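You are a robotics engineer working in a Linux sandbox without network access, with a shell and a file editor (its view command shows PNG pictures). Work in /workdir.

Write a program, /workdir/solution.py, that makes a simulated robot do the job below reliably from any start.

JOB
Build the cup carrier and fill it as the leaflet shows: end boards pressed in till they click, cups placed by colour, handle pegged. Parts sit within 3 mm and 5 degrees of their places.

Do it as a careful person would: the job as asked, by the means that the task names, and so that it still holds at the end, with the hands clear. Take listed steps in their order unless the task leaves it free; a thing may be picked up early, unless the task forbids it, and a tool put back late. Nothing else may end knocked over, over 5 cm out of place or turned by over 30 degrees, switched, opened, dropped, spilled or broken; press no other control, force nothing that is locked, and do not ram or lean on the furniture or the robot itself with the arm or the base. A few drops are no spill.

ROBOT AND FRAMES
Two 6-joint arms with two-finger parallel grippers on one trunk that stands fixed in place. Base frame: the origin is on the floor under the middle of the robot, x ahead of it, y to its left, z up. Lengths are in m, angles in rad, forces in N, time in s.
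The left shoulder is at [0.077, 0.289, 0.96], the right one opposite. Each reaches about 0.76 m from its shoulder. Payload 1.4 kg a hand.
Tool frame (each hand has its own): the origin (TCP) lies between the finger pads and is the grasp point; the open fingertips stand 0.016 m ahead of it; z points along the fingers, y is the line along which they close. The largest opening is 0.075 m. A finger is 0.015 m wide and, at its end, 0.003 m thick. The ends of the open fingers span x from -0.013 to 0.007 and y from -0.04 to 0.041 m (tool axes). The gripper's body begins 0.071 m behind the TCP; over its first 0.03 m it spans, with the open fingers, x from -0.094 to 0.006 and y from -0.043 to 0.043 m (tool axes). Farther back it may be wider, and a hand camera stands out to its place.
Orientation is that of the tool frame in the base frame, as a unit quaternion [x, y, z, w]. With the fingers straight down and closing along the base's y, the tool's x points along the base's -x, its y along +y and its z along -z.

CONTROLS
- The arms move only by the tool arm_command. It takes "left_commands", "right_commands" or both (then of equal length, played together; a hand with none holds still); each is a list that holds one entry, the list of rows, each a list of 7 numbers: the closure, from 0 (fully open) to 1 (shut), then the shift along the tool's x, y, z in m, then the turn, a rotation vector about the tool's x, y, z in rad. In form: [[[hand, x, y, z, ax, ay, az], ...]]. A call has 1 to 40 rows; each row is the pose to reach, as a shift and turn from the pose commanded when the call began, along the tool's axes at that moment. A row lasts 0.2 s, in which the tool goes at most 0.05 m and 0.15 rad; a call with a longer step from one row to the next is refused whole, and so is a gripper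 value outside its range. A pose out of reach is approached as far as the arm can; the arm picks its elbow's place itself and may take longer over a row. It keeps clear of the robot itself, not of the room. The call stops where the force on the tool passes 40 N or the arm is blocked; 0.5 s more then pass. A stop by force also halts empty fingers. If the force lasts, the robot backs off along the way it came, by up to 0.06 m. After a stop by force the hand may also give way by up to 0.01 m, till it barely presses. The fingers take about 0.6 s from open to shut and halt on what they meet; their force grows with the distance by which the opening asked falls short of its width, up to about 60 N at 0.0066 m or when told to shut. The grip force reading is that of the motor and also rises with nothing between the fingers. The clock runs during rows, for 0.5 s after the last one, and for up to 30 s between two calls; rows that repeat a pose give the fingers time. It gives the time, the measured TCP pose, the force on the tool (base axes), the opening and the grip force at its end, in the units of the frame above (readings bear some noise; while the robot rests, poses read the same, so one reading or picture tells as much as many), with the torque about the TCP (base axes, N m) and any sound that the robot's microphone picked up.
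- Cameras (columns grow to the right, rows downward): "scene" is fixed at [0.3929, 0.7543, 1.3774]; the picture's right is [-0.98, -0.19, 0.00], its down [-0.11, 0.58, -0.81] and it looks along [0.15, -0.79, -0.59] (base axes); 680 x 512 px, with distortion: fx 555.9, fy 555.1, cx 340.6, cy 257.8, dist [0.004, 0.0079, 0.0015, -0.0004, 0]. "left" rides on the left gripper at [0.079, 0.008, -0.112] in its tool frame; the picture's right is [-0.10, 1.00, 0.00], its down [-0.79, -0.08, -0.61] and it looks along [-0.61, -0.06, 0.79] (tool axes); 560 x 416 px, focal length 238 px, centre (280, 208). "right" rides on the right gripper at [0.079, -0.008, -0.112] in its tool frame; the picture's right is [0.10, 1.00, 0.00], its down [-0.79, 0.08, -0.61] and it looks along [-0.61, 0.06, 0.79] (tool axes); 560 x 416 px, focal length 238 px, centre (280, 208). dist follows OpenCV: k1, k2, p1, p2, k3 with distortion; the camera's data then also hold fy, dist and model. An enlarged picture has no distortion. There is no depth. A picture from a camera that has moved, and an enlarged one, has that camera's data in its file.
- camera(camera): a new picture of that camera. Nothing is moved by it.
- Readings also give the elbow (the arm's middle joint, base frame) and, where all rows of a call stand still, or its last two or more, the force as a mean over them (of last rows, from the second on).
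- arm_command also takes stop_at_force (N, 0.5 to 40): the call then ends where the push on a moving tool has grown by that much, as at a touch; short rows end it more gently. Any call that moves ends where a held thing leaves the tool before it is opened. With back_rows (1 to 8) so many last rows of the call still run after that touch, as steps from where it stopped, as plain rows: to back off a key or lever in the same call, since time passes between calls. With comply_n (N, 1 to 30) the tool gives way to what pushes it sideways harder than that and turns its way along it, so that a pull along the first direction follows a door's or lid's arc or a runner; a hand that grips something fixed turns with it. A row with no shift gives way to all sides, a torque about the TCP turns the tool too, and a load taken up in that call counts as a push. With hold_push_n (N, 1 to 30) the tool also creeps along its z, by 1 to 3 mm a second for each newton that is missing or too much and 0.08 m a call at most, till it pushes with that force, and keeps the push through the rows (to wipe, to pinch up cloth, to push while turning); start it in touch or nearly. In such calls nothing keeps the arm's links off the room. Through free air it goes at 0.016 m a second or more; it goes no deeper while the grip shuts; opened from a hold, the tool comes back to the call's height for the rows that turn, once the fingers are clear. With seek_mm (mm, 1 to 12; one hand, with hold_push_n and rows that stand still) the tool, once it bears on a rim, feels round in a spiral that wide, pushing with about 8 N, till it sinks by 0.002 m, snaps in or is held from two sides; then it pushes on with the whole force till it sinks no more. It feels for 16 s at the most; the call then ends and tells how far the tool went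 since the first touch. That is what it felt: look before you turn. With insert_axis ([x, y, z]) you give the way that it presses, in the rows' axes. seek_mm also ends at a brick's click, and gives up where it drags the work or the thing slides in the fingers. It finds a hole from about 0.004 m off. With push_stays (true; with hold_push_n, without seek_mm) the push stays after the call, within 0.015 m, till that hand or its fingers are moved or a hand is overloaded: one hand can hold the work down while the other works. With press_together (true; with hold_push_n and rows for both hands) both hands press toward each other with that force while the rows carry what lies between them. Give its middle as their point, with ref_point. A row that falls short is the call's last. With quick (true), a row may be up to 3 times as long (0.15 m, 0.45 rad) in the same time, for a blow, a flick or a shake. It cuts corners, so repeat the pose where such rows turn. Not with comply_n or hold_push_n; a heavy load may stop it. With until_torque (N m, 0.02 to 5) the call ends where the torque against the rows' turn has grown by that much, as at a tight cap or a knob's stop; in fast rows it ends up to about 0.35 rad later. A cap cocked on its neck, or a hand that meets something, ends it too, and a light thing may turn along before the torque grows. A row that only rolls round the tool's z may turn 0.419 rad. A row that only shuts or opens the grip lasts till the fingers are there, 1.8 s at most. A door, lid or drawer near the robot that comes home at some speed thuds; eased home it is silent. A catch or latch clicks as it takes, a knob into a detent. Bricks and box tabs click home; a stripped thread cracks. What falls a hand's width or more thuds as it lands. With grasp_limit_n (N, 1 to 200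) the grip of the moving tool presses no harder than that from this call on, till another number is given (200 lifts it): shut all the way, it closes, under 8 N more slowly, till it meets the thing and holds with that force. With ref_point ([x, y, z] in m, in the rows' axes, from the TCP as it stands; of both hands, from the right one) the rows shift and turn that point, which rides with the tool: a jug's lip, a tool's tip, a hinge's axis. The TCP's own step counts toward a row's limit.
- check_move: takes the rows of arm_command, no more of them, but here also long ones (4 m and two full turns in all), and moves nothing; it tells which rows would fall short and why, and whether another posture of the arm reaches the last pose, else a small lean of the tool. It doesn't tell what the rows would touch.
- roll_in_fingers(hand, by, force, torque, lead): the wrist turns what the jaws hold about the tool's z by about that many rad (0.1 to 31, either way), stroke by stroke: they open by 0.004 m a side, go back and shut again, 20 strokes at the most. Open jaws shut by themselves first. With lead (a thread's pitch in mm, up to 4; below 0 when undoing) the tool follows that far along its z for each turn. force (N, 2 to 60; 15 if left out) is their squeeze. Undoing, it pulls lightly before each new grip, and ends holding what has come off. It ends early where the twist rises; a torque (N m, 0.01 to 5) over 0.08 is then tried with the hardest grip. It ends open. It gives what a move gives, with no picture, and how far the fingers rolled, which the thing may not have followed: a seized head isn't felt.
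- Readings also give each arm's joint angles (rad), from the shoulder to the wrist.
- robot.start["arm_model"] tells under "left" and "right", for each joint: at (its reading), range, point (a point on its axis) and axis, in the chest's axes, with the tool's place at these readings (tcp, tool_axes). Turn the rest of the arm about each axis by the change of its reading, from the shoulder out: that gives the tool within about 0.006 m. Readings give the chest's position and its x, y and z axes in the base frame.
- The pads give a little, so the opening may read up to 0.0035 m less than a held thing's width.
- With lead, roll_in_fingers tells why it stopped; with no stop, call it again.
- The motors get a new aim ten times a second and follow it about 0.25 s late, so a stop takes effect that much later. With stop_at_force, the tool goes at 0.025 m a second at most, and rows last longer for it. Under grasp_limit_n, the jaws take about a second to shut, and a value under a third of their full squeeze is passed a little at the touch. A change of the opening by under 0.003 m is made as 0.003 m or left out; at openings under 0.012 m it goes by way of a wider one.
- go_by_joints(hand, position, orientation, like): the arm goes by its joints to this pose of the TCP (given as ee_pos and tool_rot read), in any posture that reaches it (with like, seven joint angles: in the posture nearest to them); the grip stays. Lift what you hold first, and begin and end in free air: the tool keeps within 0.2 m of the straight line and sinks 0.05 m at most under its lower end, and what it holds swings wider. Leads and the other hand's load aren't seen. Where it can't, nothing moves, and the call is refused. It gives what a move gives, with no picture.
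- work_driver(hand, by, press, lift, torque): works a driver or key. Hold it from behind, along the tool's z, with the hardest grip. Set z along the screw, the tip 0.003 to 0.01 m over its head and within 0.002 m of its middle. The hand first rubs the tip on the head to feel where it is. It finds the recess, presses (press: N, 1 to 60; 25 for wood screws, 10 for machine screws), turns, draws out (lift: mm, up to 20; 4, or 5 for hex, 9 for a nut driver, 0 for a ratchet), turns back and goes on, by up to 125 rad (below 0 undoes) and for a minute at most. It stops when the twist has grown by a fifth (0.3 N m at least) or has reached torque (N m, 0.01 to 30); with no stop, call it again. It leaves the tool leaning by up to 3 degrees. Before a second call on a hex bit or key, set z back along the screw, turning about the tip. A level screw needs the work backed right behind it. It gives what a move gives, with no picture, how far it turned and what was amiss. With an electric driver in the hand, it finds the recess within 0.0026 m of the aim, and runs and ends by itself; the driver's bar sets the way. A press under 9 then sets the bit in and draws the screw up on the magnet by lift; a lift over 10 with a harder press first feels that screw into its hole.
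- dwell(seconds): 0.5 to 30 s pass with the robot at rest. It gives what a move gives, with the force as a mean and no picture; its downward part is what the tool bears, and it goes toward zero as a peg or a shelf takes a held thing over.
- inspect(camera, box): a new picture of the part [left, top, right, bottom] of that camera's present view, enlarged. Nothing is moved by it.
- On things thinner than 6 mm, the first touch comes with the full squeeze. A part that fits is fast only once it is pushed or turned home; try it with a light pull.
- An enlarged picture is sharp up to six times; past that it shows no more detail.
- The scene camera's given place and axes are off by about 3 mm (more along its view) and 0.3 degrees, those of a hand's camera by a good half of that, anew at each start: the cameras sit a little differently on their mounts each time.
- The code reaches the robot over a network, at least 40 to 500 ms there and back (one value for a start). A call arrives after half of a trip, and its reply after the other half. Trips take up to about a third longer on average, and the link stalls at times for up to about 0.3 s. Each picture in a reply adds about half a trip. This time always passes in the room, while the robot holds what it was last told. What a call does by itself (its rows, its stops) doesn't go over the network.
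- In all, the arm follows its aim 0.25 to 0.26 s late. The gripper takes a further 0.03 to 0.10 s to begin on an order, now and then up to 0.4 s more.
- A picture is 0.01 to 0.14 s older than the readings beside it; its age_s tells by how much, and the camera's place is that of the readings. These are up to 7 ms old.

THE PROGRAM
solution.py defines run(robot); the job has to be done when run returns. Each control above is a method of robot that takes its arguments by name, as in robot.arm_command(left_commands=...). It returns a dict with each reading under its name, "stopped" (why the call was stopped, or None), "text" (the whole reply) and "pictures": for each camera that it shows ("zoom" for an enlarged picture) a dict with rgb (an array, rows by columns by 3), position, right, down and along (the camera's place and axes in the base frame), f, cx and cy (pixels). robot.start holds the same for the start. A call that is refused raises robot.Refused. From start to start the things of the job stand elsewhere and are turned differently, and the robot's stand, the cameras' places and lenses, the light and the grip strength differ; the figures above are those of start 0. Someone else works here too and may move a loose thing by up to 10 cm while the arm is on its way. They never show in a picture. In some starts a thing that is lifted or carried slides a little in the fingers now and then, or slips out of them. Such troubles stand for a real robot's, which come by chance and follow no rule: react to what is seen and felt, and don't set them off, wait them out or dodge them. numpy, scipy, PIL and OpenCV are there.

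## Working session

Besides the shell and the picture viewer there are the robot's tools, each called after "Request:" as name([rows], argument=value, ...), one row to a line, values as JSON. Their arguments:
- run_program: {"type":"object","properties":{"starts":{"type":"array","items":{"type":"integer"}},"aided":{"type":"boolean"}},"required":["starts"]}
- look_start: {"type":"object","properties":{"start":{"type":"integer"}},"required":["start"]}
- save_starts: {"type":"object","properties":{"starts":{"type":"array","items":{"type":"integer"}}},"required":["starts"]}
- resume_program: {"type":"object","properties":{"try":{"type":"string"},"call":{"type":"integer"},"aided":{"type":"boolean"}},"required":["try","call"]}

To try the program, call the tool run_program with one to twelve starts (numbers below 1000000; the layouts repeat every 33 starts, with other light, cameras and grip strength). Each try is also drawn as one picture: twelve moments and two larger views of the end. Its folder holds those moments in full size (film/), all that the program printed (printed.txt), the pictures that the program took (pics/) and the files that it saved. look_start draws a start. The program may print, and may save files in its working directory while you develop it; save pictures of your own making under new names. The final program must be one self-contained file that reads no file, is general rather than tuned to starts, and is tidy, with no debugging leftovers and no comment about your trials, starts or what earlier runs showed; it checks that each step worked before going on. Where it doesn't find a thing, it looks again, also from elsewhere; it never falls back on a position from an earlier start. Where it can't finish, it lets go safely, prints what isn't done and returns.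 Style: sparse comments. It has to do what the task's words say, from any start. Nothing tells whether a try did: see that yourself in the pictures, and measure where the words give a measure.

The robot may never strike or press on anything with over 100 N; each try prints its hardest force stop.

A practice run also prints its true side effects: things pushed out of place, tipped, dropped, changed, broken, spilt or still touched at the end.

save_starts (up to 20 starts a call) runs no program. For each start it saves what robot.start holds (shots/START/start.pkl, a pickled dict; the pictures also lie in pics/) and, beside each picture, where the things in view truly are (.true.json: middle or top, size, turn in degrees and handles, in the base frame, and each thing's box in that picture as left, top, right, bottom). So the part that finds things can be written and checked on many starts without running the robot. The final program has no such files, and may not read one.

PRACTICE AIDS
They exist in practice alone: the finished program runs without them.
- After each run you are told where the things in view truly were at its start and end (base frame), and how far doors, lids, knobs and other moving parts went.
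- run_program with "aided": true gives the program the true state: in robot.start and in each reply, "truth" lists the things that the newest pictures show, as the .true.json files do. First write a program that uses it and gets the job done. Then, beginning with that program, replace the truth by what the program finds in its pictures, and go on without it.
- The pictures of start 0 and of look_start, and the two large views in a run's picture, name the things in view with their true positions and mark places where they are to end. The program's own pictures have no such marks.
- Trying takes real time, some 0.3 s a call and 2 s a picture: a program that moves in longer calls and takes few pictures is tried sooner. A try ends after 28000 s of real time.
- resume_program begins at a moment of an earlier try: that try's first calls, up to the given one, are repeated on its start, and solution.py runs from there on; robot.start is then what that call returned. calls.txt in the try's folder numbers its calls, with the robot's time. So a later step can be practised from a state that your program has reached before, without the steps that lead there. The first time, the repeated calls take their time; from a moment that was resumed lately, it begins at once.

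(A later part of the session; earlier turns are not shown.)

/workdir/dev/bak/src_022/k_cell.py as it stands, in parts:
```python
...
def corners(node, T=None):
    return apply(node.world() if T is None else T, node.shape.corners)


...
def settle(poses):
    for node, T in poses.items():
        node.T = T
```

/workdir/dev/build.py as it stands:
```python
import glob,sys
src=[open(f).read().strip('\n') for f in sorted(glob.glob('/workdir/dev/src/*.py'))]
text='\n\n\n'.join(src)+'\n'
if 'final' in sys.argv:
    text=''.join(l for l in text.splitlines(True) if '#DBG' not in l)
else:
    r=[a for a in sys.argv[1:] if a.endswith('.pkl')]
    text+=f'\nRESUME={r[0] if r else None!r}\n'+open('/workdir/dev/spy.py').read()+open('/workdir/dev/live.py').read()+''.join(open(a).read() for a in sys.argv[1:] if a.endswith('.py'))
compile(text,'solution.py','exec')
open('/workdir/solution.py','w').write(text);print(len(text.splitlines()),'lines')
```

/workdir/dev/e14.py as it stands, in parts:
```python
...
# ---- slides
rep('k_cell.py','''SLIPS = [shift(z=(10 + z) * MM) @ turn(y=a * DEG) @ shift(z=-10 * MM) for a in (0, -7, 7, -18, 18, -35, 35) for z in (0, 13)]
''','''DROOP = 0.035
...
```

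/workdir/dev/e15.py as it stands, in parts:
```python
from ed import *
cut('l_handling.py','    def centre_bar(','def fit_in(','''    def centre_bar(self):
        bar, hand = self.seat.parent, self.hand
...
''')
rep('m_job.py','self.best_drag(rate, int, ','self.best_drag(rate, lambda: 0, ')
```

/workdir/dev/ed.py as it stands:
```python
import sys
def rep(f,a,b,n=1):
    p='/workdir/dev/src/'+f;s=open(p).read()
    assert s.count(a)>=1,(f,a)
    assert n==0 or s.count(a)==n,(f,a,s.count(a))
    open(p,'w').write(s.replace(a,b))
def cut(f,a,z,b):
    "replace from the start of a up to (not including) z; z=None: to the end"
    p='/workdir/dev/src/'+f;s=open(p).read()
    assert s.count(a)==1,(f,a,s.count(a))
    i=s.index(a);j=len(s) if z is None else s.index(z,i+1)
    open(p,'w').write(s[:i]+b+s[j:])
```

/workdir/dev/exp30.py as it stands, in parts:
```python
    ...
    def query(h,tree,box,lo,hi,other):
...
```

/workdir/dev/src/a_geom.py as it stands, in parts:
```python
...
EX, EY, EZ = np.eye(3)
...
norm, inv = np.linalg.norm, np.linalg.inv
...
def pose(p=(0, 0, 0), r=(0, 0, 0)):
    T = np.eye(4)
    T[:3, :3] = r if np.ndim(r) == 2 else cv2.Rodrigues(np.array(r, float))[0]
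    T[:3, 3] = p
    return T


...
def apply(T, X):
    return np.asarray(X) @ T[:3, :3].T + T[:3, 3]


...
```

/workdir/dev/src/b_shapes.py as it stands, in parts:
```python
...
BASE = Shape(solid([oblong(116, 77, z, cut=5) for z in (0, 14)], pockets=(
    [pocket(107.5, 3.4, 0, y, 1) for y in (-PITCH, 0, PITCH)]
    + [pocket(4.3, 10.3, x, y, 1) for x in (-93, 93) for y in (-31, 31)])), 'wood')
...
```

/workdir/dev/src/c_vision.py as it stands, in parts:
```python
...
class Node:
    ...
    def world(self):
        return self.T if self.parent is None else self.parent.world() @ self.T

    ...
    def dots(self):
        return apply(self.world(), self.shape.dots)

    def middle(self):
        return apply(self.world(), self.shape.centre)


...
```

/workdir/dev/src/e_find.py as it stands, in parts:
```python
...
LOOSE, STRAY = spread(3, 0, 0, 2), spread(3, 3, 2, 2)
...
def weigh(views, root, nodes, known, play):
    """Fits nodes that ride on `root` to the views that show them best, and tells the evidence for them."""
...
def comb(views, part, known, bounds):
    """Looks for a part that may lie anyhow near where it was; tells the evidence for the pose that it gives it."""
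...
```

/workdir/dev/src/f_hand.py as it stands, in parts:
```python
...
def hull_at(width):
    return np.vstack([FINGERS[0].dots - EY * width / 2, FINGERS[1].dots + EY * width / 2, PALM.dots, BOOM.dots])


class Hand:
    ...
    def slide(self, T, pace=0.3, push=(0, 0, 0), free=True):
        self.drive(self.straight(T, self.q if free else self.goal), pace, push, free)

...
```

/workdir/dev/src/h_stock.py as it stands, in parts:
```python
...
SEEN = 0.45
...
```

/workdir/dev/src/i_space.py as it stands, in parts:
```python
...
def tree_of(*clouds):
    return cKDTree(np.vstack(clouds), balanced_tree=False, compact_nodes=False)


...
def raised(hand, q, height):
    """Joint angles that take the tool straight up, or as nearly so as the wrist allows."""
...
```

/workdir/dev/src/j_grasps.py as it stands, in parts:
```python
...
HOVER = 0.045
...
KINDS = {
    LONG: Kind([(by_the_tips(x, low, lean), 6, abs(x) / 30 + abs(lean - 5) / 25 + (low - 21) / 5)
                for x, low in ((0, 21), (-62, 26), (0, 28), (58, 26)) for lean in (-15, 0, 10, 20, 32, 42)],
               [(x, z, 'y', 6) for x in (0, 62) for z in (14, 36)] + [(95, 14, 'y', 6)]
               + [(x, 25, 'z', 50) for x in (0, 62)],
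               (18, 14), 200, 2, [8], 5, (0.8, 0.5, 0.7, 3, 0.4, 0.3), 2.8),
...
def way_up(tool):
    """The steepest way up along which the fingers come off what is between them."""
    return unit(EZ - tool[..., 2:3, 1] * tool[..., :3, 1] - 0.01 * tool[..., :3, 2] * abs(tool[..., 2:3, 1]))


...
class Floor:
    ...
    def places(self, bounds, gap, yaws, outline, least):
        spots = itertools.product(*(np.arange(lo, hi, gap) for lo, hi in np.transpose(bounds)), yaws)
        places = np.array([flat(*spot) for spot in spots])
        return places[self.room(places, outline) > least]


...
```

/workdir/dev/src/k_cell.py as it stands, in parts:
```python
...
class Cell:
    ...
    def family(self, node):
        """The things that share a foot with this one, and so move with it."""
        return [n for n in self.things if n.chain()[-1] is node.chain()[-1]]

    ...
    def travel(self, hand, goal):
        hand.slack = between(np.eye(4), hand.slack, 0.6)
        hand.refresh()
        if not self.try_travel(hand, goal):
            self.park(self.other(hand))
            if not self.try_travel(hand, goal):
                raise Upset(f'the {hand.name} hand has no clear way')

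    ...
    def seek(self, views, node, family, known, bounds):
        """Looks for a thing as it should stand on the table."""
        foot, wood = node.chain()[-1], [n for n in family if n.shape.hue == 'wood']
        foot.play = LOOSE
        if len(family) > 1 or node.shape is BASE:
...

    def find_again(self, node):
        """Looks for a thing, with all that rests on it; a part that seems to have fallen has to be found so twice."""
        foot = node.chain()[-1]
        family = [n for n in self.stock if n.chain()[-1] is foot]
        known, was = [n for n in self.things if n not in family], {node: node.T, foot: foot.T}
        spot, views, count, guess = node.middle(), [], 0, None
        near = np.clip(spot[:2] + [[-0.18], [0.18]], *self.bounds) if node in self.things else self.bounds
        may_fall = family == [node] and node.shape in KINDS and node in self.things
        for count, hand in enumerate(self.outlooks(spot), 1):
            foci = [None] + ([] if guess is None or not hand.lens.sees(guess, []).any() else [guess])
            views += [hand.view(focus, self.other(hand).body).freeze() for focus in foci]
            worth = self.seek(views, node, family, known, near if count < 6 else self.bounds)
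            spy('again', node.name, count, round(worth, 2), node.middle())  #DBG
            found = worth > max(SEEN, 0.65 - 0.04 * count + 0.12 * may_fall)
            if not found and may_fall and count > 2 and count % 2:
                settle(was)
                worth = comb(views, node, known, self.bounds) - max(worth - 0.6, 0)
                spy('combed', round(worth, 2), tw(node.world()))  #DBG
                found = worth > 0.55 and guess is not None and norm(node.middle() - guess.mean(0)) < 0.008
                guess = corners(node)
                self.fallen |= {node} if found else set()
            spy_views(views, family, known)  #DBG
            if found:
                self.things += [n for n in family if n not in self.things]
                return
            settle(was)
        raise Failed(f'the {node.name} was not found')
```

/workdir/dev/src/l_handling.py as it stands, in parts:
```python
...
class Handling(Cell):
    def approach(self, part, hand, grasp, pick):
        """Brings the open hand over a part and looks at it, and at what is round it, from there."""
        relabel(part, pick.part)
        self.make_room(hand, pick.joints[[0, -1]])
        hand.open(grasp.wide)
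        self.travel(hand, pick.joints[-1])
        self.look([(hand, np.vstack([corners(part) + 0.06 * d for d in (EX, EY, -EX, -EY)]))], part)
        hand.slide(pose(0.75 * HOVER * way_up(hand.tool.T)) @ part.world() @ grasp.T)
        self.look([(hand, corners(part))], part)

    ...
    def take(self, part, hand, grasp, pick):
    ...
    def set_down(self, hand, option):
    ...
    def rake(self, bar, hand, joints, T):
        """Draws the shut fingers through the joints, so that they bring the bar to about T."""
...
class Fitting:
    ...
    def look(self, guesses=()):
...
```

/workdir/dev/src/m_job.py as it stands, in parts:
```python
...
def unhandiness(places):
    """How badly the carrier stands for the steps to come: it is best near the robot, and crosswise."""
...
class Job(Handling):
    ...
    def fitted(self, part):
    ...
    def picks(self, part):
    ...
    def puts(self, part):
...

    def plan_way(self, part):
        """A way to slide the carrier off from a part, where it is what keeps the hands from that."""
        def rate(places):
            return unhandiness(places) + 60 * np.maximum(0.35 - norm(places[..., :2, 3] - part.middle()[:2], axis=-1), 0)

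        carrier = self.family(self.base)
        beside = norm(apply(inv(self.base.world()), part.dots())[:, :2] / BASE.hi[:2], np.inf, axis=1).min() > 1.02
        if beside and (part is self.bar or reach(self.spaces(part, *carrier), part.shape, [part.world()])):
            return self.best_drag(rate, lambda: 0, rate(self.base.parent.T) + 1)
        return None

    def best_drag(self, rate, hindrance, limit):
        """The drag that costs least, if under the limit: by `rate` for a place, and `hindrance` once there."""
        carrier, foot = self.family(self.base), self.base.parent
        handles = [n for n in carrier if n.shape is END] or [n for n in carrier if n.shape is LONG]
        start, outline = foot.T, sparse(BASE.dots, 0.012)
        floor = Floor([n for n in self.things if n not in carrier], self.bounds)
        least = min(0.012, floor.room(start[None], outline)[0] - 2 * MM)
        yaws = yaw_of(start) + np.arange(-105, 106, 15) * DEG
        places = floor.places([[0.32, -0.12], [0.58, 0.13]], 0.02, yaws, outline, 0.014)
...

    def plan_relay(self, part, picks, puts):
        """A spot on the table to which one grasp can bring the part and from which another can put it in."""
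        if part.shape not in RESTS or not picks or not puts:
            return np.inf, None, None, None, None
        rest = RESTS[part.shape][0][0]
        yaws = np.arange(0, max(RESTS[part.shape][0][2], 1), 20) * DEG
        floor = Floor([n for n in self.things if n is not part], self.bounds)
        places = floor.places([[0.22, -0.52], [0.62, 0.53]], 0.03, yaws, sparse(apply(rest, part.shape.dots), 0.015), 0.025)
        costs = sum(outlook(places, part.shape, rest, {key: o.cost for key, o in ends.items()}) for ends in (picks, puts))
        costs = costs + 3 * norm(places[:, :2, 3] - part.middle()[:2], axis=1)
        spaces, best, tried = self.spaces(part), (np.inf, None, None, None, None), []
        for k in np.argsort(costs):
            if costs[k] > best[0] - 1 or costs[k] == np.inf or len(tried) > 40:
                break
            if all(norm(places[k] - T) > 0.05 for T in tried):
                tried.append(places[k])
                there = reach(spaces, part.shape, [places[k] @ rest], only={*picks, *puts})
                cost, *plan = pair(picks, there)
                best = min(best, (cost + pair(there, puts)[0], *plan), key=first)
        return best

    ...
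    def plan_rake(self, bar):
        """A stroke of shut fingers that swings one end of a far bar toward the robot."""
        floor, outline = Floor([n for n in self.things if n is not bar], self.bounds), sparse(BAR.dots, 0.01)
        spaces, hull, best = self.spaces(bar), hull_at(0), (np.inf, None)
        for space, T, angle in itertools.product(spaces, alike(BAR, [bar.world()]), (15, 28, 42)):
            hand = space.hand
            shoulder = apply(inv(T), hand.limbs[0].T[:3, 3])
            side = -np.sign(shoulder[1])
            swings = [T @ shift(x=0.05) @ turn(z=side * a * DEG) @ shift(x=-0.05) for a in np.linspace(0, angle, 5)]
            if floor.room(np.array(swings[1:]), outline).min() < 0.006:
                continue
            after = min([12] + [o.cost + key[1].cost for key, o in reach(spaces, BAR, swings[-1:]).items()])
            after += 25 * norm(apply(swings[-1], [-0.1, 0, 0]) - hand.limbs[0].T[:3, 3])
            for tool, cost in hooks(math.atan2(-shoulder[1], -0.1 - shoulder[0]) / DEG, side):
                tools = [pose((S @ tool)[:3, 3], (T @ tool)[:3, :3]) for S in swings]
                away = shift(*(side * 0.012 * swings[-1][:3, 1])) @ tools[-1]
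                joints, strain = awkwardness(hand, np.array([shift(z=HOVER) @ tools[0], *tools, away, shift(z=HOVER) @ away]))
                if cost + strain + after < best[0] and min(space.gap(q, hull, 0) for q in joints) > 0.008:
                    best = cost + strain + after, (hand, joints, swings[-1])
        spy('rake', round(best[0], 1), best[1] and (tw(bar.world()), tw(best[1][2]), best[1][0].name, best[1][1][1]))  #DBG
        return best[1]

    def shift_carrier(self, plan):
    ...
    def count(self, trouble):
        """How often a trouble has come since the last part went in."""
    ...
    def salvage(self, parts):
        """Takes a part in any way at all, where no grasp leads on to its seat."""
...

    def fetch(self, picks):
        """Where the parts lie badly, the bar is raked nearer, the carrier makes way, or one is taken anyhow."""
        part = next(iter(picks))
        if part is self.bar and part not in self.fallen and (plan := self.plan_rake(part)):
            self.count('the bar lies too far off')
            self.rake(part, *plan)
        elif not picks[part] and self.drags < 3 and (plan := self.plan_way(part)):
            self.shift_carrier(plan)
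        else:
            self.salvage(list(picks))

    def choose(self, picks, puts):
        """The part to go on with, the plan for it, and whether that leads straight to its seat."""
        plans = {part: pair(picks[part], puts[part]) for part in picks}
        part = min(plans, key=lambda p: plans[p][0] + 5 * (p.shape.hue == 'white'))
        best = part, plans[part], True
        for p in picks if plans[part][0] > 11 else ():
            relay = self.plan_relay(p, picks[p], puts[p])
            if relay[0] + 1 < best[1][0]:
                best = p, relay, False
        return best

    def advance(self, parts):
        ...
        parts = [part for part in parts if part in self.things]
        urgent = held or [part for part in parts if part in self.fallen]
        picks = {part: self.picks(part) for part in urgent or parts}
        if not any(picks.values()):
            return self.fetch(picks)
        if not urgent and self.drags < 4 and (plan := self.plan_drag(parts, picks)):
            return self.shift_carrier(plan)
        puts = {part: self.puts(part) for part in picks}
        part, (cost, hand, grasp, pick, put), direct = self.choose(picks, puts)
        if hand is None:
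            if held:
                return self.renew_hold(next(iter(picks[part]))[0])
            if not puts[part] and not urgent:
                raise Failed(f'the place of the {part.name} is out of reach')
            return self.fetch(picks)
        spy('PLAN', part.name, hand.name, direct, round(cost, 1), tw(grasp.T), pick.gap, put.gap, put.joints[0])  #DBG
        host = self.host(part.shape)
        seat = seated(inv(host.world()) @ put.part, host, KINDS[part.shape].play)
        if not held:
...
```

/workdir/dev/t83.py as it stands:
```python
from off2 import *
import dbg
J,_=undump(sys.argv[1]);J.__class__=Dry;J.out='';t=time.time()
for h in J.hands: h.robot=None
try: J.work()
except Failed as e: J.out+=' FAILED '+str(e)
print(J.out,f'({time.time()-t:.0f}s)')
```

```bash
cd /workdir/dev; cat > e18.py <<'EOF'
from ed import *
rep('l_handling.py',"""        self.travel(hand, pick.joints[-1])
        self.look([(hand, np.vstack([corners(part) + 0.06 * d for d in (EX, EY, -EX, -EY)]))], part)
        hand.slide(pose(0.75 * HOVER * way_up(hand.tool.T)) @ part.world() @ grasp.T)
""","""        tips = apply(pick.part @ grasp.T, hull_at(grasp.wide))[:, 2].min()
        extra = max(corners(part)[:, 2].max() + 0.022 - tips - HOVER, 0)
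        self.travel(hand, raised(hand, pick.joints[-1], extra))
        self.look([(hand, np.vstack([corners(part) + 0.06 * d for d in (EX, EY, -EX, -EY)]))], part)
        hand.slide(pose((0.75 * HOVER + extra) * way_up(hand.tool.T)) @ part.world() @ grasp.T)
""")
cut('m_job.py',"    def plan_way(self, part):","    def best_drag(",'''    def plan_way(self, part):
        """A way to slide the carrier farther off from a part."""
        def distance(places):
            return norm(places[..., :2, 3] - part.middle()[:2], axis=-1)

        def rate(places):
            return unhandiness(places) + 150 * np.maximum(distance(start) + 0.08 - distance(places), 0)

        start = self.base.parent.T
        beside = norm(apply(inv(start), part.dots())[:, :2] / BASE.hi[:2], np.inf, axis=1).min() > 1.02
        return self.best_drag(rate, lambda: 0, rate(start) - 1) if beside else None

''')
rep('m_job.py','''    def plan_relay(self, part, picks, puts):
''','''    def plan_relay(self, part, picks, puts, shunned=None):
''')
rep('m_job.py','''        costs = costs + 3 * norm(places[:, :2, 3] - part.middle()[:2], axis=1)
''','''        costs = costs + 3 * norm(places[:, :2, 3] - part.middle()[:2], axis=1)
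        if shunned:
            costs[tree_of(shunned.dots()).query(places[:, :3, 3])[0] < 0.17] = np.inf
''')
cut('m_job.py',"    def fetch(self, picks):","    def choose(",'''    def blocker(self, part):
        """A peg, or else the carrier, that has to make way before a part can be taken or raked."""
        things, pegs = self.things, [n for n in self.pegs if n in self.things and not self.fitted(n) and n is not part]
        try:
            for node in sorted(pegs, key=lambda n: norm(n.middle() - part.middle())) + [self.base]:
                self.things = [n for n in self.things if n not in self.family(node)]
                if self.picks(part) or self.plan_rake(part):
                    return node
            return None
        finally:
            self.things = things

    def clear_way(self, part):
        """Moves what keeps the hands from a part; tells whether there was such a thing."""
        node = self.blocker(part)
        if node is self.base and self.drags < 3 and (plan := self.plan_way(part)):
            self.shift_carrier(plan)
            return True
        if node in self.pegs:
            self.count('a peg lies in the way')
            _, hand, grasp, pick, put = self.plan_relay(node, self.picks(node), self.puts(node), part)
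            if hand:
                self.take(node, hand, grasp, pick)
                self.set_down(hand, put)
                return True
        return False

    def fetch(self, picks):
        """Where the parts lie badly, the bar is raked nearer, the way is cleared, or one is taken anyhow."""
        part = next(iter(picks))
        if plan := self.plan_rake(part):
            self.count('the bar lies too far off')
            self.rake(part, *plan)
        elif picks[part] or not self.clear_way(part):
            self.salvage(list(picks))

''')
rep('m_job.py','''        """A stroke of shut fingers that swings one end of a far bar toward the robot."""
''','''        """A stroke of shut fingers that swings one end of a far bar toward the robot."""
        if bar is not self.bar or bar in self.fallen:
            return None
''')
rep('m_job.py','''        part, (cost, hand, grasp, pick, put), direct = self.choose(picks, puts)
        if hand is None:
''','''        part, (cost, hand, grasp, pick, put), direct = self.choose(picks, puts)
        if hand is None or part not in parts:
''')
rep('k_cell.py','''    def find_again(self, node):
''','''    def check_carrier(self, views, lost):
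        """A part that was lost may have dragged the carrier along."""
        base = next(n for n in self.things if n.shape is BASE)
        carrier, foot = self.family(base), base.parent
        known, was = [n for n in self.things if n not in (*carrier, lost)], foot.T
        worth = weigh(views, foot, [n for n in carrier if n.shape.hue == 'wood'], known, LOOSE)
        if worth < SEEN and self.seek(views, base, carrier, known, self.bounds) < max(SEEN, worth + 0.15):
            foot.T = was

    def find_again(self, node):
''')
rep('k_cell.py','''                settle(was)
                worth = comb(''','''                settle(was)
                self.check_carrier(views, node)
                worth = comb(''')
rep('k_cell.py',"may_fall = family == [node] and node.shape in KINDS","may_fall = family == [node] and node.shape in KINDS")
EOF
python e18.py; ls ../runs/030_start59/ | grep ck | tail -4; time OMP_NUM_THREADS=1 python t83.py ../runs/030_start59/ck0683.pkl v v | cut -c1-200 | tail -12;  OMP_NUM_THREADS=1 python t83.py ../runs/027_start21/ck0668.pkl | tail -3
```

```text
ck0606.pkl
ck0683.pkl
ck0705.pkl
ck0725.pkl
  . rake inf None
  . rake 15.0 (array([ 622.6, -348.8,  738. ,    0. ,   -0. ,   97.1]), array([ 591. , -365.7,  738. ,    0. ,    0. ,  -40.9]), 'right', array([0.1448, 1.1786, 0.9411, 0.5997, 1.8323, 0.5666]))
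  . rake 14.9 (array([ 622.6, -348.8,  738. ,    0. ,   -0. ,   97.1]), array([ 591. , -365.7,  738. ,    0. ,    0. ,  -40.9]), 'right', array([0.1429, 1.1708, 0.9581, 0.5814, 1.8169, 0.5336]))
  . PLAN handle bar right True 6.3 [-116.4    0.    11.3    0.   145.     0. ] 0.02249999763474786 0.0048621668974835105 [ 0.3667  0.2785  1.9973  0.5229  1.0383 -0.8674]
  . PLAN peg right True 5.6 [-10.    0.   24.7   0.  122.    0. ] 0.02059914687824682 0.009715460146545138 [ 0.2101  0.1759  2.2301  0.1758  0.6564 -0.8361]
  . PLAN peg right False 12.8 [-11.4  -4.3   0.5 -80.9  46.7 -46.7] 0.020753543521292602 0.02160519746013223 [-0.3125  0.7303  1.7925  0.3325  1.6086  0.2243]
  . PLAN peg right True 6.8 [-10.    0.   24.7   0.  122.    0. ] 0.018549785302782857 0.0061317970349611586 [ 0.7228  0.5289  1.8187 -0.1676  1.2267 -0.1721]
 ~pegr5 RAKEr handle barr6 pegr6 ~pegr6 pegr7 (16s)
 [0.46,0.00,80] RAKEl RAKEl ~handle barl3 handle barr6 ~pegr6 pegr6 ~pegr7 pegl6 (26s)
real	0m16.631s
user	0m16.507s
sys	0m0.082s
```

```bash
cd /workdir/dev
(OMP_NUM_THREADS=1 python off2.py "[29]" > o1.txt 2>&1 &  OMP_NUM_THREADS=1 python off2.py "[30]" > o2.txt 2>&1; wait); cat o1.txt o2.txt; python build.py; cp -r src bak/src_031; python -m pyflakes ../solution.py 2>&1 | head
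```

```text
29 [0.54,0.05,150] Ll4 [0.42,0.02,90] Ll4 Ll4 Xl5 ~Xl4 Xl4 El4 El2 cr3 cr4 cr6 cr2 cr8 cr3 RAKEr ~Br2 Br7 pr3 pr8 (111s)
30 [0.49,0.01,167] Ll3 [0.42,0.02,107] Ll3 Ll3 Xl5 ~Xl5 Xl3 El4 El3 [0.52,-0.02,17] cr3 cr4 cr6 cr7 cr3 cr4 RAKEr Br6 pr5 ~pr5 pr6 (95s)
2714 lines
python3.13: No module named pyflakes
```

Request:
run_program(starts=[59,4,21,1,62,63,64,65,39,40,47,61], aided=true)

```text
start 59: the program ran to its end; ended at 1558 s after 824 calls; force stops 0; side effects: none; picture: runs/031_start59/film.png
truly, at the start (base frame, m): carrier base middle [0.469, -0.042, 0.737], turned 152.0 degrees; long slat middle [0.553, 0.232, 0.761], turned 16.0 degrees; long slat middle [0.563, 0.197, 0.761], turned 16.0 degrees; long slat middle [0.572, 0.163, 0.761], turned 16.0 degrees; cross slat middle [0.533, 0.301, 0.757], turned -74.0 degrees; cross slat middle [0.543, 0.266, 0.757], turned -74.0 degrees; tall tea cup middle [0.395, -0.247, 0.766], turned -171.0 degrees; tall tea cup middle [0.489, -0.292, 0.766], turned -3.0 degrees; tall tea cup middle [0.371, -0.326, 0.766], turned 6.0 degrees; tall tea cup middle [0.582, -0.219, 0.766], turned 44.0 degrees; tall tea cup middle [0.477, -0.216, 0.766], turned -149.0 degrees; tall tea cup middle [0.572, -0.38, 0.766], turned -140.0 degrees; handle bar middle [0.653, -0.338, 0.738], turned 88.0 degrees; handle peg middle [0.469, -0.424, 0.737], turned 108.0 degrees; handle peg middle [0.573, -0.312, 0.737], turned -85.0 degrees; end board middle [0.513, 0.37, 0.805], turned -74.0 degrees
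truly, at the end (base frame, m): carrier base middle [0.418, -0.016, 0.737], turned 92.0 degrees; long slat middle [0.479, -0.014, 0.761], turned -88.0 degrees; long slat middle [0.356, -0.019, 0.761], turned -88.0 degrees; long slat middle [0.417, -0.016, 0.761], turned -88.0 degrees; cross slat middle [0.419, -0.047, 0.765], turned -88.0 degrees; cross slat middle [0.416, 0.015, 0.765], turned -88.0 degrees; tall tea cup middle [0.452, -0.075, 0.78], turned -138.0 degrees; tall tea cup middle [0.385, 0.046, 0.78], turned 59.0 degrees; tall tea cup middle [0.387, -0.016, 0.78], turned 98.0 degrees; tall tea cup middle [0.45, -0.015, 0.78], turned 91.0 degrees; tall tea cup middle [0.389, -0.079, 0.78], turned -118.0 degrees; tall tea cup middle [0.445, 0.047, 0.78], turned -18.0 degrees; handle bar middle [0.417, -0.015, 0.857], turned -88.0 degrees; handle peg middle [0.413, 0.092, 0.866], turned -94.0 degrees; handle peg middle [0.421, -0.121, 0.866], turned -170.0 degrees; end board middle [0.414, 0.077, 0.806], turned -88.0 degrees
the carrier is built, filled and pegged

start 4: the program ran to its end; ended at 1772 s after 967 calls; force stops 0; side effects: none; picture: runs/031_start4/film.png
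truly, at the start (base frame, m): carrier base middle [0.519, -0.022, 0.737], turned -100.0 degrees; long slat middle [0.571, 0.231, 0.761], turned -8.0 degrees; long slat middle [0.566, 0.195, 0.761], turned -8.0 degrees; long slat middle [0.561, 0.16, 0.761], turned -8.0 degrees; cross slat middle [0.581, 0.302, 0.757], turned -98.0 degrees; cross slat middle [0.576, 0.267, 0.757], turned -98.0 degrees; tall tea cup middle [0.377, -0.341, 0.766], turned 107.0 degrees; tall tea cup middle [0.386, -0.225, 0.766], turned 175.0 degrees; tall tea cup middle [0.353, -0.435, 0.766], turned -164.0 degrees; tall tea cup middle [0.561, -0.216, 0.766], turned 10.0 degrees; tall tea cup middle [0.481, -0.212, 0.766], turned 6.0 degrees; tall tea cup middle [0.536, -0.32, 0.766], turned 159.0 degrees; handle bar middle [0.693, -0.349, 0.738], turned -90.0 degrees; handle peg middle [0.44, -0.509, 0.737], turned -133.0 degrees; handle peg middle [0.487, -0.434, 0.761], turned -3.0 degrees; end board middle [0.59, 0.374, 0.805], turned -98.0 degrees
truly, at the end (base frame, m): carrier base middle [0.411, 0.122, 0.737], turned -85.0 degrees; long slat middle [0.349, 0.116, 0.761], turned -85.0 degrees; long slat middle [0.411, 0.122, 0.761], turned -85.0 degrees; long slat middle [0.473, 0.128, 0.761], turned -85.0 degrees; cross slat middle [0.414, 0.091, 0.765], turned -85.0 degrees; cross slat middle [0.408, 0.153, 0.765], turned -85.0 degrees; tall tea cup middle [0.449, 0.064, 0.78], turned 96.0 degrees; tall tea cup middle [0.374, 0.181, 0.78], turned -138.0 degrees; tall tea cup middle [0.38, 0.118, 0.78], turned -66.0 degrees; tall tea cup middle [0.442, 0.125, 0.78], turned 44.0 degrees; tall tea cup middle [0.386, 0.058, 0.78], turned 59.0 degrees; tall tea cup middle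 [0.436, 0.185, 0.78], turned -170.0 degrees; handle bar middle [0.411, 0.123, 0.857], turned 95.0 degrees; handle peg middle [0.402, 0.229, 0.866], turned -3.0 degrees; handle peg middle [0.42, 0.016, 0.866], turned 92.0 degrees; end board middle [0.403, 0.215, 0.806], turned -84.0 degrees
the blue cup slipped out of the right hand
the carrier is built, filled and pegged

start 21: the program ran to its end; ended at 1357 s after 734 calls; force stops 0; side effects: none; picture: runs/031_start21/film.png
truly, at the start (base frame, m): carrier base middle [0.55, 0.009, 0.737], turned -15.0 degrees; long slat middle [0.517, 0.276, 0.761], turned 33.0 degrees; long slat middle [0.536, 0.246, 0.761], turned 33.0 degrees; long slat middle [0.556, 0.216, 0.761], turned 33.0 degrees; cross slat middle [0.477, 0.336, 0.757], turned -57.0 degrees; cross slat middle [0.497, 0.306, 0.757], turned -57.0 degrees; tall tea cup middle [0.439, -0.271, 0.766], turned -98.0 degrees; tall tea cup middle [0.518, -0.291, 0.766], turned 10.0 degrees; tall tea cup middle [0.4, -0.381, 0.766], turned -124.0 degrees; tall tea cup middle [0.634, -0.159, 0.766], turned -173.0 degrees; tall tea cup middle [0.496, -0.15, 0.766], turned -118.0 degrees; tall tea cup middle [0.736, -0.278, 0.766], turned 73.0 degrees; handle bar middle [0.736, -0.046, 0.738], turned 100.0 degrees; handle peg middle [0.468, -0.363, 0.737], turned -179.0 degrees; handle peg middle [0.625, -0.398, 0.737], turned 98.0 degrees; end board middle [0.437, 0.396, 0.805], turned -57.0 degrees
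truly, at the end (base frame, m): carrier base middle [0.462, 0.049, 0.737], turned -103.0 degrees; long slat middle [0.522, 0.034, 0.761], turned -104.0 degrees; long slat middle [0.402, 0.063, 0.761], turned -103.0 degrees; long slat middle [0.462, 0.048, 0.761], turned -103.0 degrees; cross slat middle [0.455, 0.018, 0.765], turned -103.0 degrees; cross slat middle [0.47, 0.079, 0.765], turned -104.0 degrees; tall tea cup middle [0.479, -0.018, 0.78], turned -49.0 degrees; tall tea cup middle [0.447, 0.117, 0.78], turned 72.0 degrees; tall tea cup middle [0.493, 0.04, 0.78], turned 22.0 degrees; tall tea cup middle [0.434, 0.056, 0.78], turned -122.0 degrees; tall tea cup middle [0.417, -0.004, 0.78], turned -38.0 degrees; tall tea cup middle [0.507, 0.101, 0.78], turned 168.0 degrees; handle bar middle [0.736, -0.046, 0.738], turned 100.0 degrees; handle peg middle [0.625, -0.398, 0.737], turned 98.0 degrees; end board middle [0.44, -0.042, 0.806], turned -103.0 degrees; end board middle [0.484, 0.139, 0.806], turned -104.0 degrees
the white cup is not where it was
the white cup slipped out of the right hand
giving up: the handle bar is out of reach
not put in: handle bar, peg, peg

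start 1: the program ran to its end; ended at 1822 s after 880 calls; force stops 0; side effects: none; picture: runs/031_start1/film.png
truly, at the start (base frame, m): carrier base middle [0.449, -0.005, 0.737], turned 9.0 degrees; long slat middle [0.536, 0.221, 0.761], turned -21.0 degrees; long slat middle [0.523, 0.188, 0.761], turned -21.0 degrees; long slat middle [0.51, 0.154, 0.761], turned -21.0 degrees; cross slat middle [0.562, 0.289, 0.757], turned -111.0 degrees; cross slat middle [0.549, 0.255, 0.757], turned -111.0 degrees; tall tea cup middle [0.388, -0.175, 0.766], turned 101.0 degrees; tall tea cup middle [0.407, -0.3, 0.766], turned -160.0 degrees; tall tea cup middle [0.363, -0.426, 0.766], turned 133.0 degrees; tall tea cup middle [0.469, -0.153, 0.766], turned -124.0 degrees; tall tea cup middle [0.581, -0.162, 0.766], turned -103.0 degrees; tall tea cup middle [0.524, -0.273, 0.766], turned -42.0 degrees; handle bar middle [0.631, -0.345, 0.738], turned -85.0 degrees; handle peg middle [0.405, -0.5, 0.737], turned 46.0 degrees; handle peg middle [0.457, -0.372, 0.737], turned 55.0 degrees; end board middle [0.588, 0.356, 0.805], turned -111.0 degrees
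truly, at the end (base frame, m): carrier base middle [0.418, 0.002, 0.737], turned -80.0 degrees; long slat middle [0.418, 0.002, 0.761], turned -80.0 degrees; long slat middle [0.357, -0.009, 0.761], turned -80.0 degrees; long slat middle [0.479, 0.013, 0.761], turned -80.0 degrees; cross slat middle [0.423, -0.029, 0.765], turned -80.0 degrees; cross slat middle [0.412, 0.032, 0.765], turned -80.0 degrees; tall tea cup middle [0.458, -0.053, 0.78], turned -169.0 degrees; tall tea cup middle [0.377, 0.058, 0.78], turned -91.0 degrees; tall tea cup middle [0.388, -0.003, 0.78], turned -111.0 degrees; tall tea cup middle [0.448, 0.009, 0.78], turned -39.0 degrees; tall tea cup middle [0.437, 0.067, 0.78], turned -169.0 degrees; tall tea cup middle [0.399, -0.064, 0.78], turned -3.0 degrees; handle bar middle [0.418, 0.003, 0.857], turned 100.0 degrees; handle peg middle [0.436, -0.102, 0.866], turned 176.0 degrees; handle peg middle [0.399, 0.108, 0.866], turned 93.0 degrees; end board middle [0.434, -0.09, 0.806], turned 100.0 degrees
the white cup is not where it was
the peg slipped out of the right hand
the carrier is built, filled and pegged

start 62: the program ran to its end; ended at 284 s after 148 calls; force stops 0; side effects: none; picture: runs/031_start62/film.png
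truly, at the start (base frame, m): carrier base middle [0.536, 0.048, 0.737], turned 150.0 degrees; long slat middle [0.568, 0.296, 0.761], turned 7.0 degrees; long slat middle [0.573, 0.261, 0.761], turned 7.0 degrees; long slat middle [0.577, 0.225, 0.761], turned 7.0 degrees; cross slat middle [0.559, 0.368, 0.757], turned -83.0 degrees; cross slat middle [0.564, 0.332, 0.757], turned -83.0 degrees; tall tea cup middle [0.387, -0.143, 0.766], turned -128.0 degrees; tall tea cup middle [0.486, -0.29, 0.766], turned -4.0 degrees; tall tea cup middle [0.378, -0.347, 0.766], turned 105.0 degrees; tall tea cup middle [0.574, -0.187, 0.766], turned 157.0 degrees; tall tea cup middle [0.479, -0.215, 0.766], turned -147.0 degrees; tall tea cup middle [0.563, -0.327, 0.766], turned -95.0 degrees; handle bar middle [0.64, -0.266, 0.738], turned -88.0 degrees; handle peg middle [0.429, -0.432, 0.761], turned 14.0 degrees; handle peg middle [0.472, -0.357, 0.737], turned -79.0 degrees; end board middle [0.551, 0.439, 0.805], turned -83.0 degrees
truly, at the end (base frame, m): carrier base middle [0.421, 0.025, 0.737], turned 91.0 degrees; long slat middle [0.421, 0.024, 0.761], turned -90.0 degrees; long slat middle [0.359, 0.024, 0.761], turned -89.0 degrees; long slat middle [0.568, 0.177, 0.733], turned 2.0 degrees; cross slat middle [0.559, 0.368, 0.757], turned -83.0 degrees; cross slat middle [0.564, 0.332, 0.757], turned -83.0 degrees; tall tea cup middle [0.387, -0.143, 0.766], turned -128.0 degrees; tall tea cup middle [0.486, -0.29, 0.766], turned -4.0 degrees; tall tea cup middle [0.378, -0.347, 0.766], turned 105.0 degrees; tall tea cup middle [0.574, -0.187, 0.766], turned 157.0 degrees; tall tea cup middle [0.479, -0.215, 0.766], turned -147.0 degrees; tall tea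 cup middle [0.563, -0.327, 0.766], turned -95.0 degrees; handle bar middle [0.64, -0.266, 0.738], turned -88.0 degrees; handle peg middle [0.429, -0.432, 0.761], turned 14.0 degrees; handle peg middle [0.472, -0.357, 0.737], turned -79.0 degrees; end board middle [0.551, 0.439, 0.805], turned -83.0 degrees
the long slat slipped out of the left hand
giving up: the long slat is out of reach
not put in: long slat, cross slat, cross slat, end board, end board, green cup, green cup, blue cup, blue cup, white cup, white cup, handle bar, peg, peg

start 63: the program ran to its end; ended at 378 s after 205 calls; force stops 0; side effects: none; picture: runs/031_start63/film.png
truly, at the start (base frame, m): carrier base middle [0.486, 0.013, 0.737], turned -13.0 degrees; long slat middle [0.491, 0.253, 0.761], turned -32.0 degrees; long slat middle [0.472, 0.222, 0.761], turned -32.0 degrees; long slat middle [0.453, 0.192, 0.761], turned -32.0 degrees; cross slat middle [0.53, 0.314, 0.757], turned -122.0 degrees; cross slat middle [0.511, 0.283, 0.757], turned -122.0 degrees; tall tea cup middle [0.359, -0.141, 0.766], turned 34.0 degrees; tall tea cup middle [0.485, -0.298, 0.766], turned 173.0 degrees; tall tea cup middle [0.393, -0.229, 0.766], turned 116.0 degrees; tall tea cup middle [0.593, -0.171, 0.766], turned -91.0 degrees; tall tea cup middle [0.484, -0.165, 0.766], turned 8.0 degrees; tall tea cup middle [0.57, -0.292, 0.766], turned 11.0 degrees; handle bar middle [0.691, -0.319, 0.738], turned -74.0 degrees; handle peg middle [0.527, -0.377, 0.737], turned 114.0 degrees; handle peg middle [0.567, -0.384, 0.737], turned 104.0 degrees; end board middle [0.568, 0.375, 0.805], turned -122.0 degrees
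truly, at the end (base frame, m): carrier base middle [0.406, 0.026, 0.737], turned -87.0 degrees; long slat middle [0.406, 0.026, 0.761], turned -87.0 degrees; long slat middle [0.344, 0.023, 0.761], turned -87.0 degrees; long slat middle [0.468, 0.028, 0.761], turned -87.0 degrees; cross slat middle [0.523, 0.334, 0.769], turned -122.0 degrees; cross slat middle [0.404, 0.056, 0.765], turned -88.0 degrees; tall tea cup middle [0.359, -0.141, 0.766], turned 34.0 degrees; tall tea cup middle [0.485, -0.298, 0.766], turned 173.0 degrees; tall tea cup middle [0.393, -0.229, 0.766], turned 116.0 degrees; tall tea cup middle [0.593, -0.171, 0.766], turned -91.0 degrees; tall tea cup middle [0.484, -0.165, 0.766], turned 8.0 degrees; tall tea cup middle [0.57, -0.292, 0.766], turned 11.0 degrees; handle bar middle [0.691, -0.319, 0.738], turned -74.0 degrees; handle peg middle [0.527, -0.377, 0.737], turned 114.0 degrees; handle peg middle [0.567, -0.384, 0.737], turned 104.0 degrees; end board middle [0.568, 0.375, 0.805], turned -122.0 degrees
the cross slat slipped out of the left hand
giving up: the cross slat is out of reach
not put in: cross slat, end board, end board, green cup, green cup, blue cup, blue cup, white cup, white cup, handle bar, peg, peg

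start 64: the program ran to its end; ended at 1633 s after 871 calls; force stops 1, the hardest at 63 N; side effects: none; picture: runs/031_start64/film.png
truly, at the start (base frame, m): carrier base middle [0.47, 0.044, 0.737], turned 13.0 degrees; long slat middle [0.526, 0.281, 0.761], turned -6.0 degrees; long slat middle [0.522, 0.246, 0.761], turned -6.0 degrees; long slat middle [0.518, 0.21, 0.761], turned -6.0 degrees; cross slat middle [0.535, 0.353, 0.757], turned -96.0 degrees; cross slat middle [0.531, 0.317, 0.757], turned -96.0 degrees; tall tea cup middle [0.347, -0.148, 0.766], turned 157.0 degrees; tall tea cup middle [0.362, -0.245, 0.766], turned 37.0 degrees; tall tea cup middle [0.333, -0.344, 0.766], turned 66.0 degrees; tall tea cup middle [0.572, -0.147, 0.766], turned 145.0 degrees; tall tea cup middle [0.454, -0.156, 0.766], turned -8.0 degrees; tall tea cup middle [0.505, -0.268, 0.766], turned -153.0 degrees; handle bar middle [0.595, -0.321, 0.738], turned -92.0 degrees; handle peg middle [0.377, -0.472, 0.737], turned 123.0 degrees; handle peg middle [0.452, -0.464, 0.737], turned -113.0 degrees; end board middle [0.543, 0.424, 0.805], turned -96.0 degrees
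truly, at the end (base frame, m): carrier base middle [0.385, 0.028, 0.737], turned -77.0 degrees; long slat middle [0.385, 0.028, 0.761], turned -77.0 degrees; long slat middle [0.325, 0.014, 0.761], turned -77.0 degrees; long slat middle [0.445, 0.043, 0.761], turned -77.0 degrees; cross slat middle [0.392, -0.002, 0.765], turned -77.0 degrees; cross slat middle [0.377, 0.059, 0.765], turned -77.0 degrees; tall tea cup middle [0.341, 0.08, 0.78], turned -176.0 degrees; tall tea cup middle [0.429, -0.024, 0.78], turned 110.0 degrees; tall tea cup middle [0.355, 0.022, 0.78], turned 140.0 degrees; tall tea cup middle [0.416, 0.035, 0.78], turned -172.0 degrees; tall tea cup middle [0.403, 0.096, 0.78], turned -50.0 degrees; tall tea cup middle [0.369, -0.038, 0.78], turned -51.0 degrees; handle bar middle [0.385, 0.029, 0.857], turned 103.0 degrees; handle peg middle [0.359, 0.133, 0.866], turned 159.0 degrees; handle peg middle [0.409, -0.075, 0.866], turned -166.0 degrees; end board middle [0.364, 0.119, 0.806], turned -77.0 degrees
the end board slid in the fingers
the end board slid in the fingers
the white cup is not where it was
the right arm was stopped: stopped in row 3 (right hand): the force on the tool passed its limit at 63 N (the readings are from after the stop); the commanded pose is now the measured one
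the carrier is built, filled and pegged

start 65: the program ran to its end; ended at 1485 s after 758 calls; force stops 0; side effects: none; picture: runs/031_start65/film.png
truly, at the start (base frame, m): carrier base middle [0.409, -0.034, 0.737], turned -74.0 degrees; long slat middle [0.514, 0.269, 0.761], turned 30.0 degrees; long slat middle [0.532, 0.238, 0.761], turned 30.0 degrees; long slat middle [0.55, 0.207, 0.761], turned 30.0 degrees; cross slat middle [0.478, 0.332, 0.757], turned -60.0 degrees; cross slat middle [0.496, 0.3, 0.757], turned -60.0 degrees; tall tea cup middle [0.338, -0.224, 0.766], turned -144.0 degrees; tall tea cup middle [0.438, -0.288, 0.766], turned -73.0 degrees; tall tea cup middle [0.335, -0.329, 0.766], turned 133.0 degrees; tall tea cup middle [0.519, -0.238, 0.766], turned 54.0 degrees; tall tea cup middle [0.422, -0.218, 0.766], turned 2.0 degrees; tall tea cup middle [0.539, -0.332, 0.766], turned -46.0 degrees; handle bar middle [0.596, -0.134, 0.738], turned 95.0 degrees; handle peg middle [0.394, -0.42, 0.761], turned 127.0 degrees; handle peg middle [0.472, -0.345, 0.737], turned -81.0 degrees; end board middle [0.442, 0.394, 0.805], turned -60.0 degrees
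truly, at the end (base frame, m): carrier base middle [0.371, 0.121, 0.737], turned -73.0 degrees; long slat middle [0.312, 0.102, 0.761], turned -73.0 degrees; long slat middle [0.371, 0.12, 0.761], turned -73.0 degrees; long slat middle [0.431, 0.139, 0.761], turned -73.0 degrees; cross slat middle [0.38, 0.091, 0.765], turned -73.0 degrees; cross slat middle [0.362, 0.15, 0.765], turned -73.0 degrees; tall tea cup middle [0.42, 0.071, 0.78], turned -35.0 degrees; tall tea cup middle [0.324, 0.171, 0.78], turned -83.0 degrees; tall tea cup middle [0.342, 0.112, 0.78], turned -134.0 degrees; tall tea cup middle [0.401, 0.131, 0.78], turned 101.0 degrees; tall tea cup middle [0.36, 0.051, 0.78], turned 125.0 degrees; tall tea cup middle [0.382, 0.188, 0.78], turned -87.0 degrees; handle bar middle [0.503, -0.259, 0.737], turned 107.0 degrees; handle peg middle [0.394, -0.42, 0.761], turned 127.0 degrees; handle peg middle [0.459, -0.349, 0.737], turned -37.0 degrees; end board middle [0.399, 0.032, 0.806], turned -73.0 degrees
the blue cup is not where it was
the handle bar is not where it was
the handle bar slid in the fingers
the base is not where it was
giving up: the base was not found
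not put in: handle bar, peg, peg
off its place: long slat by 6.2 mm

start 39: the program ran to its end; ended at 1543 s after 802 calls; force stops 0; side effects: none; picture: runs/031_start39/film.png
truly, at the start (base frame, m): carrier base middle [0.466, 0.046, 0.737], turned -32.0 degrees; long slat middle [0.397, 0.288, 0.761], turned 9.0 degrees; long slat middle [0.403, 0.253, 0.761], turned 9.0 degrees; long slat middle [0.408, 0.217, 0.761], turned 9.0 degrees; cross slat middle [0.387, 0.359, 0.757], turned -81.0 degrees; cross slat middle [0.392, 0.324, 0.757], turned -81.0 degrees; tall tea cup middle [0.319, -0.123, 0.766], turned -9.0 degrees; tall tea cup middle [0.433, -0.28, 0.766], turned -20.0 degrees; tall tea cup middle [0.346, -0.211, 0.766], turned -30.0 degrees; tall tea cup middle [0.549, -0.213, 0.766], turned -5.0 degrees; tall tea cup middle [0.434, -0.202, 0.766], turned 88.0 degrees; tall tea cup middle [0.56, -0.39, 0.766], turned -103.0 degrees; handle bar middle [0.617, -0.304, 0.738], turned -90.0 degrees; handle peg middle [0.313, -0.337, 0.737], turned 168.0 degrees; handle peg middle [0.487, -0.45, 0.737], turned -55.0 degrees; end board middle [0.376, 0.431, 0.805], turned -81.0 degrees
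truly, at the end (base frame, m): carrier base middle [0.405, 0.013, 0.737], turned -76.0 degrees; long slat middle [0.405, 0.012, 0.761], turned -76.0 degrees; long slat middle [0.345, -0.002, 0.761], turned -76.0 degrees; long slat middle [0.465, 0.027, 0.761], turned -76.0 degrees; cross slat middle [0.412, -0.018, 0.765], turned -76.0 degrees; cross slat middle [0.397, 0.043, 0.765], turned -76.0 degrees; tall tea cup middle [0.36, 0.064, 0.78], turned 3.0 degrees; tall tea cup middle [0.449, -0.04, 0.78], turned 52.0 degrees; tall tea cup middle [0.375, 0.006, 0.78], turned 41.0 degrees; tall tea cup middle [0.435, 0.021, 0.78], turned 36.0 degrees; tall tea cup middle [0.39, -0.054, 0.78], turned 149.0 degrees; tall tea cup middle [0.42, 0.08, 0.78], turned 31.0 degrees; handle bar middle [0.406, 0.013, 0.857], turned 104.0 degrees; handle peg middle [0.43, -0.091, 0.866], turned -155.0 degrees; handle peg middle [0.38, 0.116, 0.866], turned 178.0 degrees; end board middle [0.383, 0.103, 0.806], turned -76.0 degrees
the carrier is built, filled and pegged

start 40: the program ran to its end; ended at 1433 s after 781 calls; force stops 0; side effects: none; picture: runs/031_start40/film.png
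truly, at the start (base frame, m): carrier base middle [0.473, -0.019, 0.737], turned 97.0 degrees; long slat middle [0.453, 0.28, 0.761], turned 18.0 degrees; long slat middle [0.464, 0.245, 0.761], turned 18.0 degrees; long slat middle [0.475, 0.211, 0.761], turned 18.0 degrees; cross slat middle [0.431, 0.348, 0.757], turned -72.0 degrees; cross slat middle [0.442, 0.314, 0.757], turned -72.0 degrees; tall tea cup middle [0.333, -0.156, 0.766], turned 19.0 degrees; tall tea cup middle [0.376, -0.232, 0.766], turned 14.0 degrees; tall tea cup middle [0.284, -0.269, 0.766], turned -158.0 degrees; tall tea cup middle [0.537, -0.205, 0.766], turned 12.0 degrees; tall tea cup middle [0.468, -0.21, 0.766], turned -1.0 degrees; tall tea cup middle [0.512, -0.295, 0.766], turned 30.0 degrees; handle bar middle [0.71, -0.327, 0.738], turned -15.0 degrees; handle peg middle [0.392, -0.33, 0.737], turned 163.0 degrees; handle peg middle [0.44, -0.422, 0.761], turned 4.0 degrees; end board middle [0.408, 0.417, 0.805], turned -72.0 degrees
truly, at the end (base frame, m): carrier base middle [0.371, 0.011, 0.737], turned 97.0 degrees; long slat middle [0.31, 0.003, 0.761], turned -83.0 degrees; long slat middle [0.433, 0.018, 0.761], turned -83.0 degrees; long slat middle [0.371, 0.011, 0.761], turned -83.0 degrees; cross slat middle [0.375, -0.02, 0.765], turned -83.0 degrees; cross slat middle [0.367, 0.041, 0.765], turned -83.0 degrees; tall tea cup middle [0.41, -0.046, 0.78], turned 144.0 degrees; tall tea cup middle [0.333, 0.068, 0.78], turned 65.0 degrees; tall tea cup middle [0.403, 0.014, 0.78], turned -153.0 degrees; tall tea cup middle [0.341, 0.008, 0.78], turned 78.0 degrees; tall tea cup middle [0.347, -0.054, 0.78], turned 96.0 degrees; tall tea cup middle [0.396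, 0.076, 0.78], turned 22.0 degrees; handle bar middle [0.371, 0.012, 0.857], turned -83.0 degrees; handle peg middle [0.359, 0.118, 0.866], turned 173.0 degrees; handle peg middle [0.384, -0.095, 0.866], turned 113.0 degrees; end board middle [0.36, 0.103, 0.806], turned -83.0 degrees
the carrier is built, filled and pegged

start 47: the program ran to its end; ended at 1766 s after 1046 calls; force stops 0; side effects: none; picture: runs/031_start47/film.png
truly, at the start (base frame, m): carrier base middle [0.365, 0.032, 0.737], turned -45.0 degrees; long slat middle [0.336, 0.288, 0.761], turned 3.0 degrees; long slat middle [0.338, 0.252, 0.761], turned 3.0 degrees; long slat middle [0.339, 0.216, 0.761], turned 3.0 degrees; cross slat middle [0.332, 0.36, 0.757], turned -87.0 degrees; cross slat middle [0.334, 0.324, 0.757], turned -87.0 degrees; tall tea cup middle [0.317, -0.166, 0.766], turned -15.0 degrees; tall tea cup middle [0.33, -0.239, 0.766], turned -92.0 degrees; tall tea cup middle [0.238, -0.181, 0.766], turned 62.0 degrees; tall tea cup middle [0.465, -0.147, 0.766], turned 2.0 degrees; tall tea cup middle [0.395, -0.157, 0.766], turned -13.0 degrees; tall tea cup middle [0.471, -0.237, 0.766], turned 4.0 degrees; handle bar middle [0.623, -0.246, 0.738], turned 68.0 degrees; handle peg middle [0.297, -0.383, 0.737], turned -13.0 degrees; handle peg middle [0.485, -0.362, 0.737], turned 43.0 degrees; end board middle [0.329, 0.432, 0.805], turned -87.0 degrees
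truly, at the end (base frame, m): carrier base middle [0.458, 0.121, 0.737], turned -122.0 degrees; long slat middle [0.405, 0.154, 0.761], turned -122.0 degrees; long slat middle [0.458, 0.121, 0.761], turned -123.0 degrees; long slat middle [0.51, 0.088, 0.761], turned -122.0 degrees; cross slat middle [0.441, 0.095, 0.765], turned 58.0 degrees; cross slat middle [0.474, 0.147, 0.765], turned -122.0 degrees; tall tea cup middle [0.452, 0.052, 0.78], turned 11.0 degrees; tall tea cup middle [0.465, 0.19, 0.78], turned -20.0 degrees; tall tea cup middle [0.433, 0.138, 0.78], turned 164.0 degrees; tall tea cup middle [0.484, 0.105, 0.78], turned 61.0 degrees; tall tea cup middle [0.399, 0.087, 0.78], turned 45.0 degrees; tall tea cup middle [0.517, 0.156, 0.78], turned 45.0 degrees; handle bar middle [0.458, 0.121, 0.857], turned 58.0 degrees; handle peg middle [0.4, 0.029, 0.866], turned 159.0 degrees; handle peg middle [0.515, 0.211, 0.866], turned 119.0 degrees; end board middle [0.507, 0.2, 0.806], turned 58.0 degrees
off its place: long slat by 4.8 mm

start 61: the program ran to its end; ended at 362 s after 194 calls; force stops 0; side effects: none; picture: runs/031_start61/film.png
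truly, at the start (base frame, m): carrier base middle [0.396, 0.052, 0.737], turned -171.0 degrees; long slat middle [0.306, 0.287, 0.761], turned -18.0 degrees; long slat middle [0.295, 0.253, 0.761], turned -18.0 degrees; long slat middle [0.284, 0.219, 0.761], turned -18.0 degrees; cross slat middle [0.329, 0.356, 0.757], turned -108.0 degrees; cross slat middle [0.317, 0.322, 0.757], turned -108.0 degrees; tall tea cup middle [0.245, -0.209, 0.766], turned 155.0 degrees; tall tea cup middle [0.313, -0.296, 0.766], turned -16.0 degrees; tall tea cup middle [0.217, -0.331, 0.766], turned 60.0 degrees; tall tea cup middle [0.469, -0.235, 0.766], turned 28.0 degrees; tall tea cup middle [0.353, -0.221, 0.766], turned -18.0 degrees; tall tea cup middle [0.522, -0.332, 0.766], turned -60.0 degrees; handle bar middle [0.349, -0.104, 0.738], turned -169.0 degrees; handle peg middle [0.331, -0.471, 0.737], turned 72.0 degrees; handle peg middle [0.449, -0.332, 0.737], turned -27.0 degrees; end board middle [0.351, 0.424, 0.805], turned -108.0 degrees
truly, at the end (base frame, m): carrier base middle [0.388, 0.056, 0.737], turned -127.0 degrees; long slat middle [0.437, 0.02, 0.761], turned 53.0 degrees; long slat middle [0.387, 0.056, 0.761], turned 53.0 degrees; long slat middle [0.337, 0.093, 0.761], turned 54.0 degrees; cross slat middle [0.329, 0.357, 0.757], turned -108.0 degrees; cross slat middle [0.313, 0.338, 0.769], turned -108.0 degrees; tall tea cup middle [0.245, -0.209, 0.766], turned 155.0 degrees; tall tea cup middle [0.313, -0.296, 0.766], turned -16.0 degrees; tall tea cup middle [0.217, -0.331, 0.766], turned 60.0 degrees; tall tea cup middle [0.469, -0.235, 0.766], turned 28.0 degrees; tall tea cup middle [0.353, -0.221, 0.766], turned -18.0 degrees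; tall tea cup middle [0.522, -0.332, 0.766], turned -60.0 degrees; handle bar middle [0.349, -0.104, 0.738], turned -169.0 degrees; handle peg middle [0.331, -0.471, 0.737], turned 72.0 degrees; handle peg middle [0.449, -0.332, 0.737], turned -27.0 degrees; end board middle [0.351, 0.425, 0.805], turned -108.0 degrees
the long slat slid in the fingers
the cross slat slipped out of the left hand
the cross slat was missed
giving up: the cross slat is out of reach
not put in: cross slat, cross slat, end board, end board, green cup, green cup, blue cup, blue cup, white cup, white cup, handle bar, peg, peg
```

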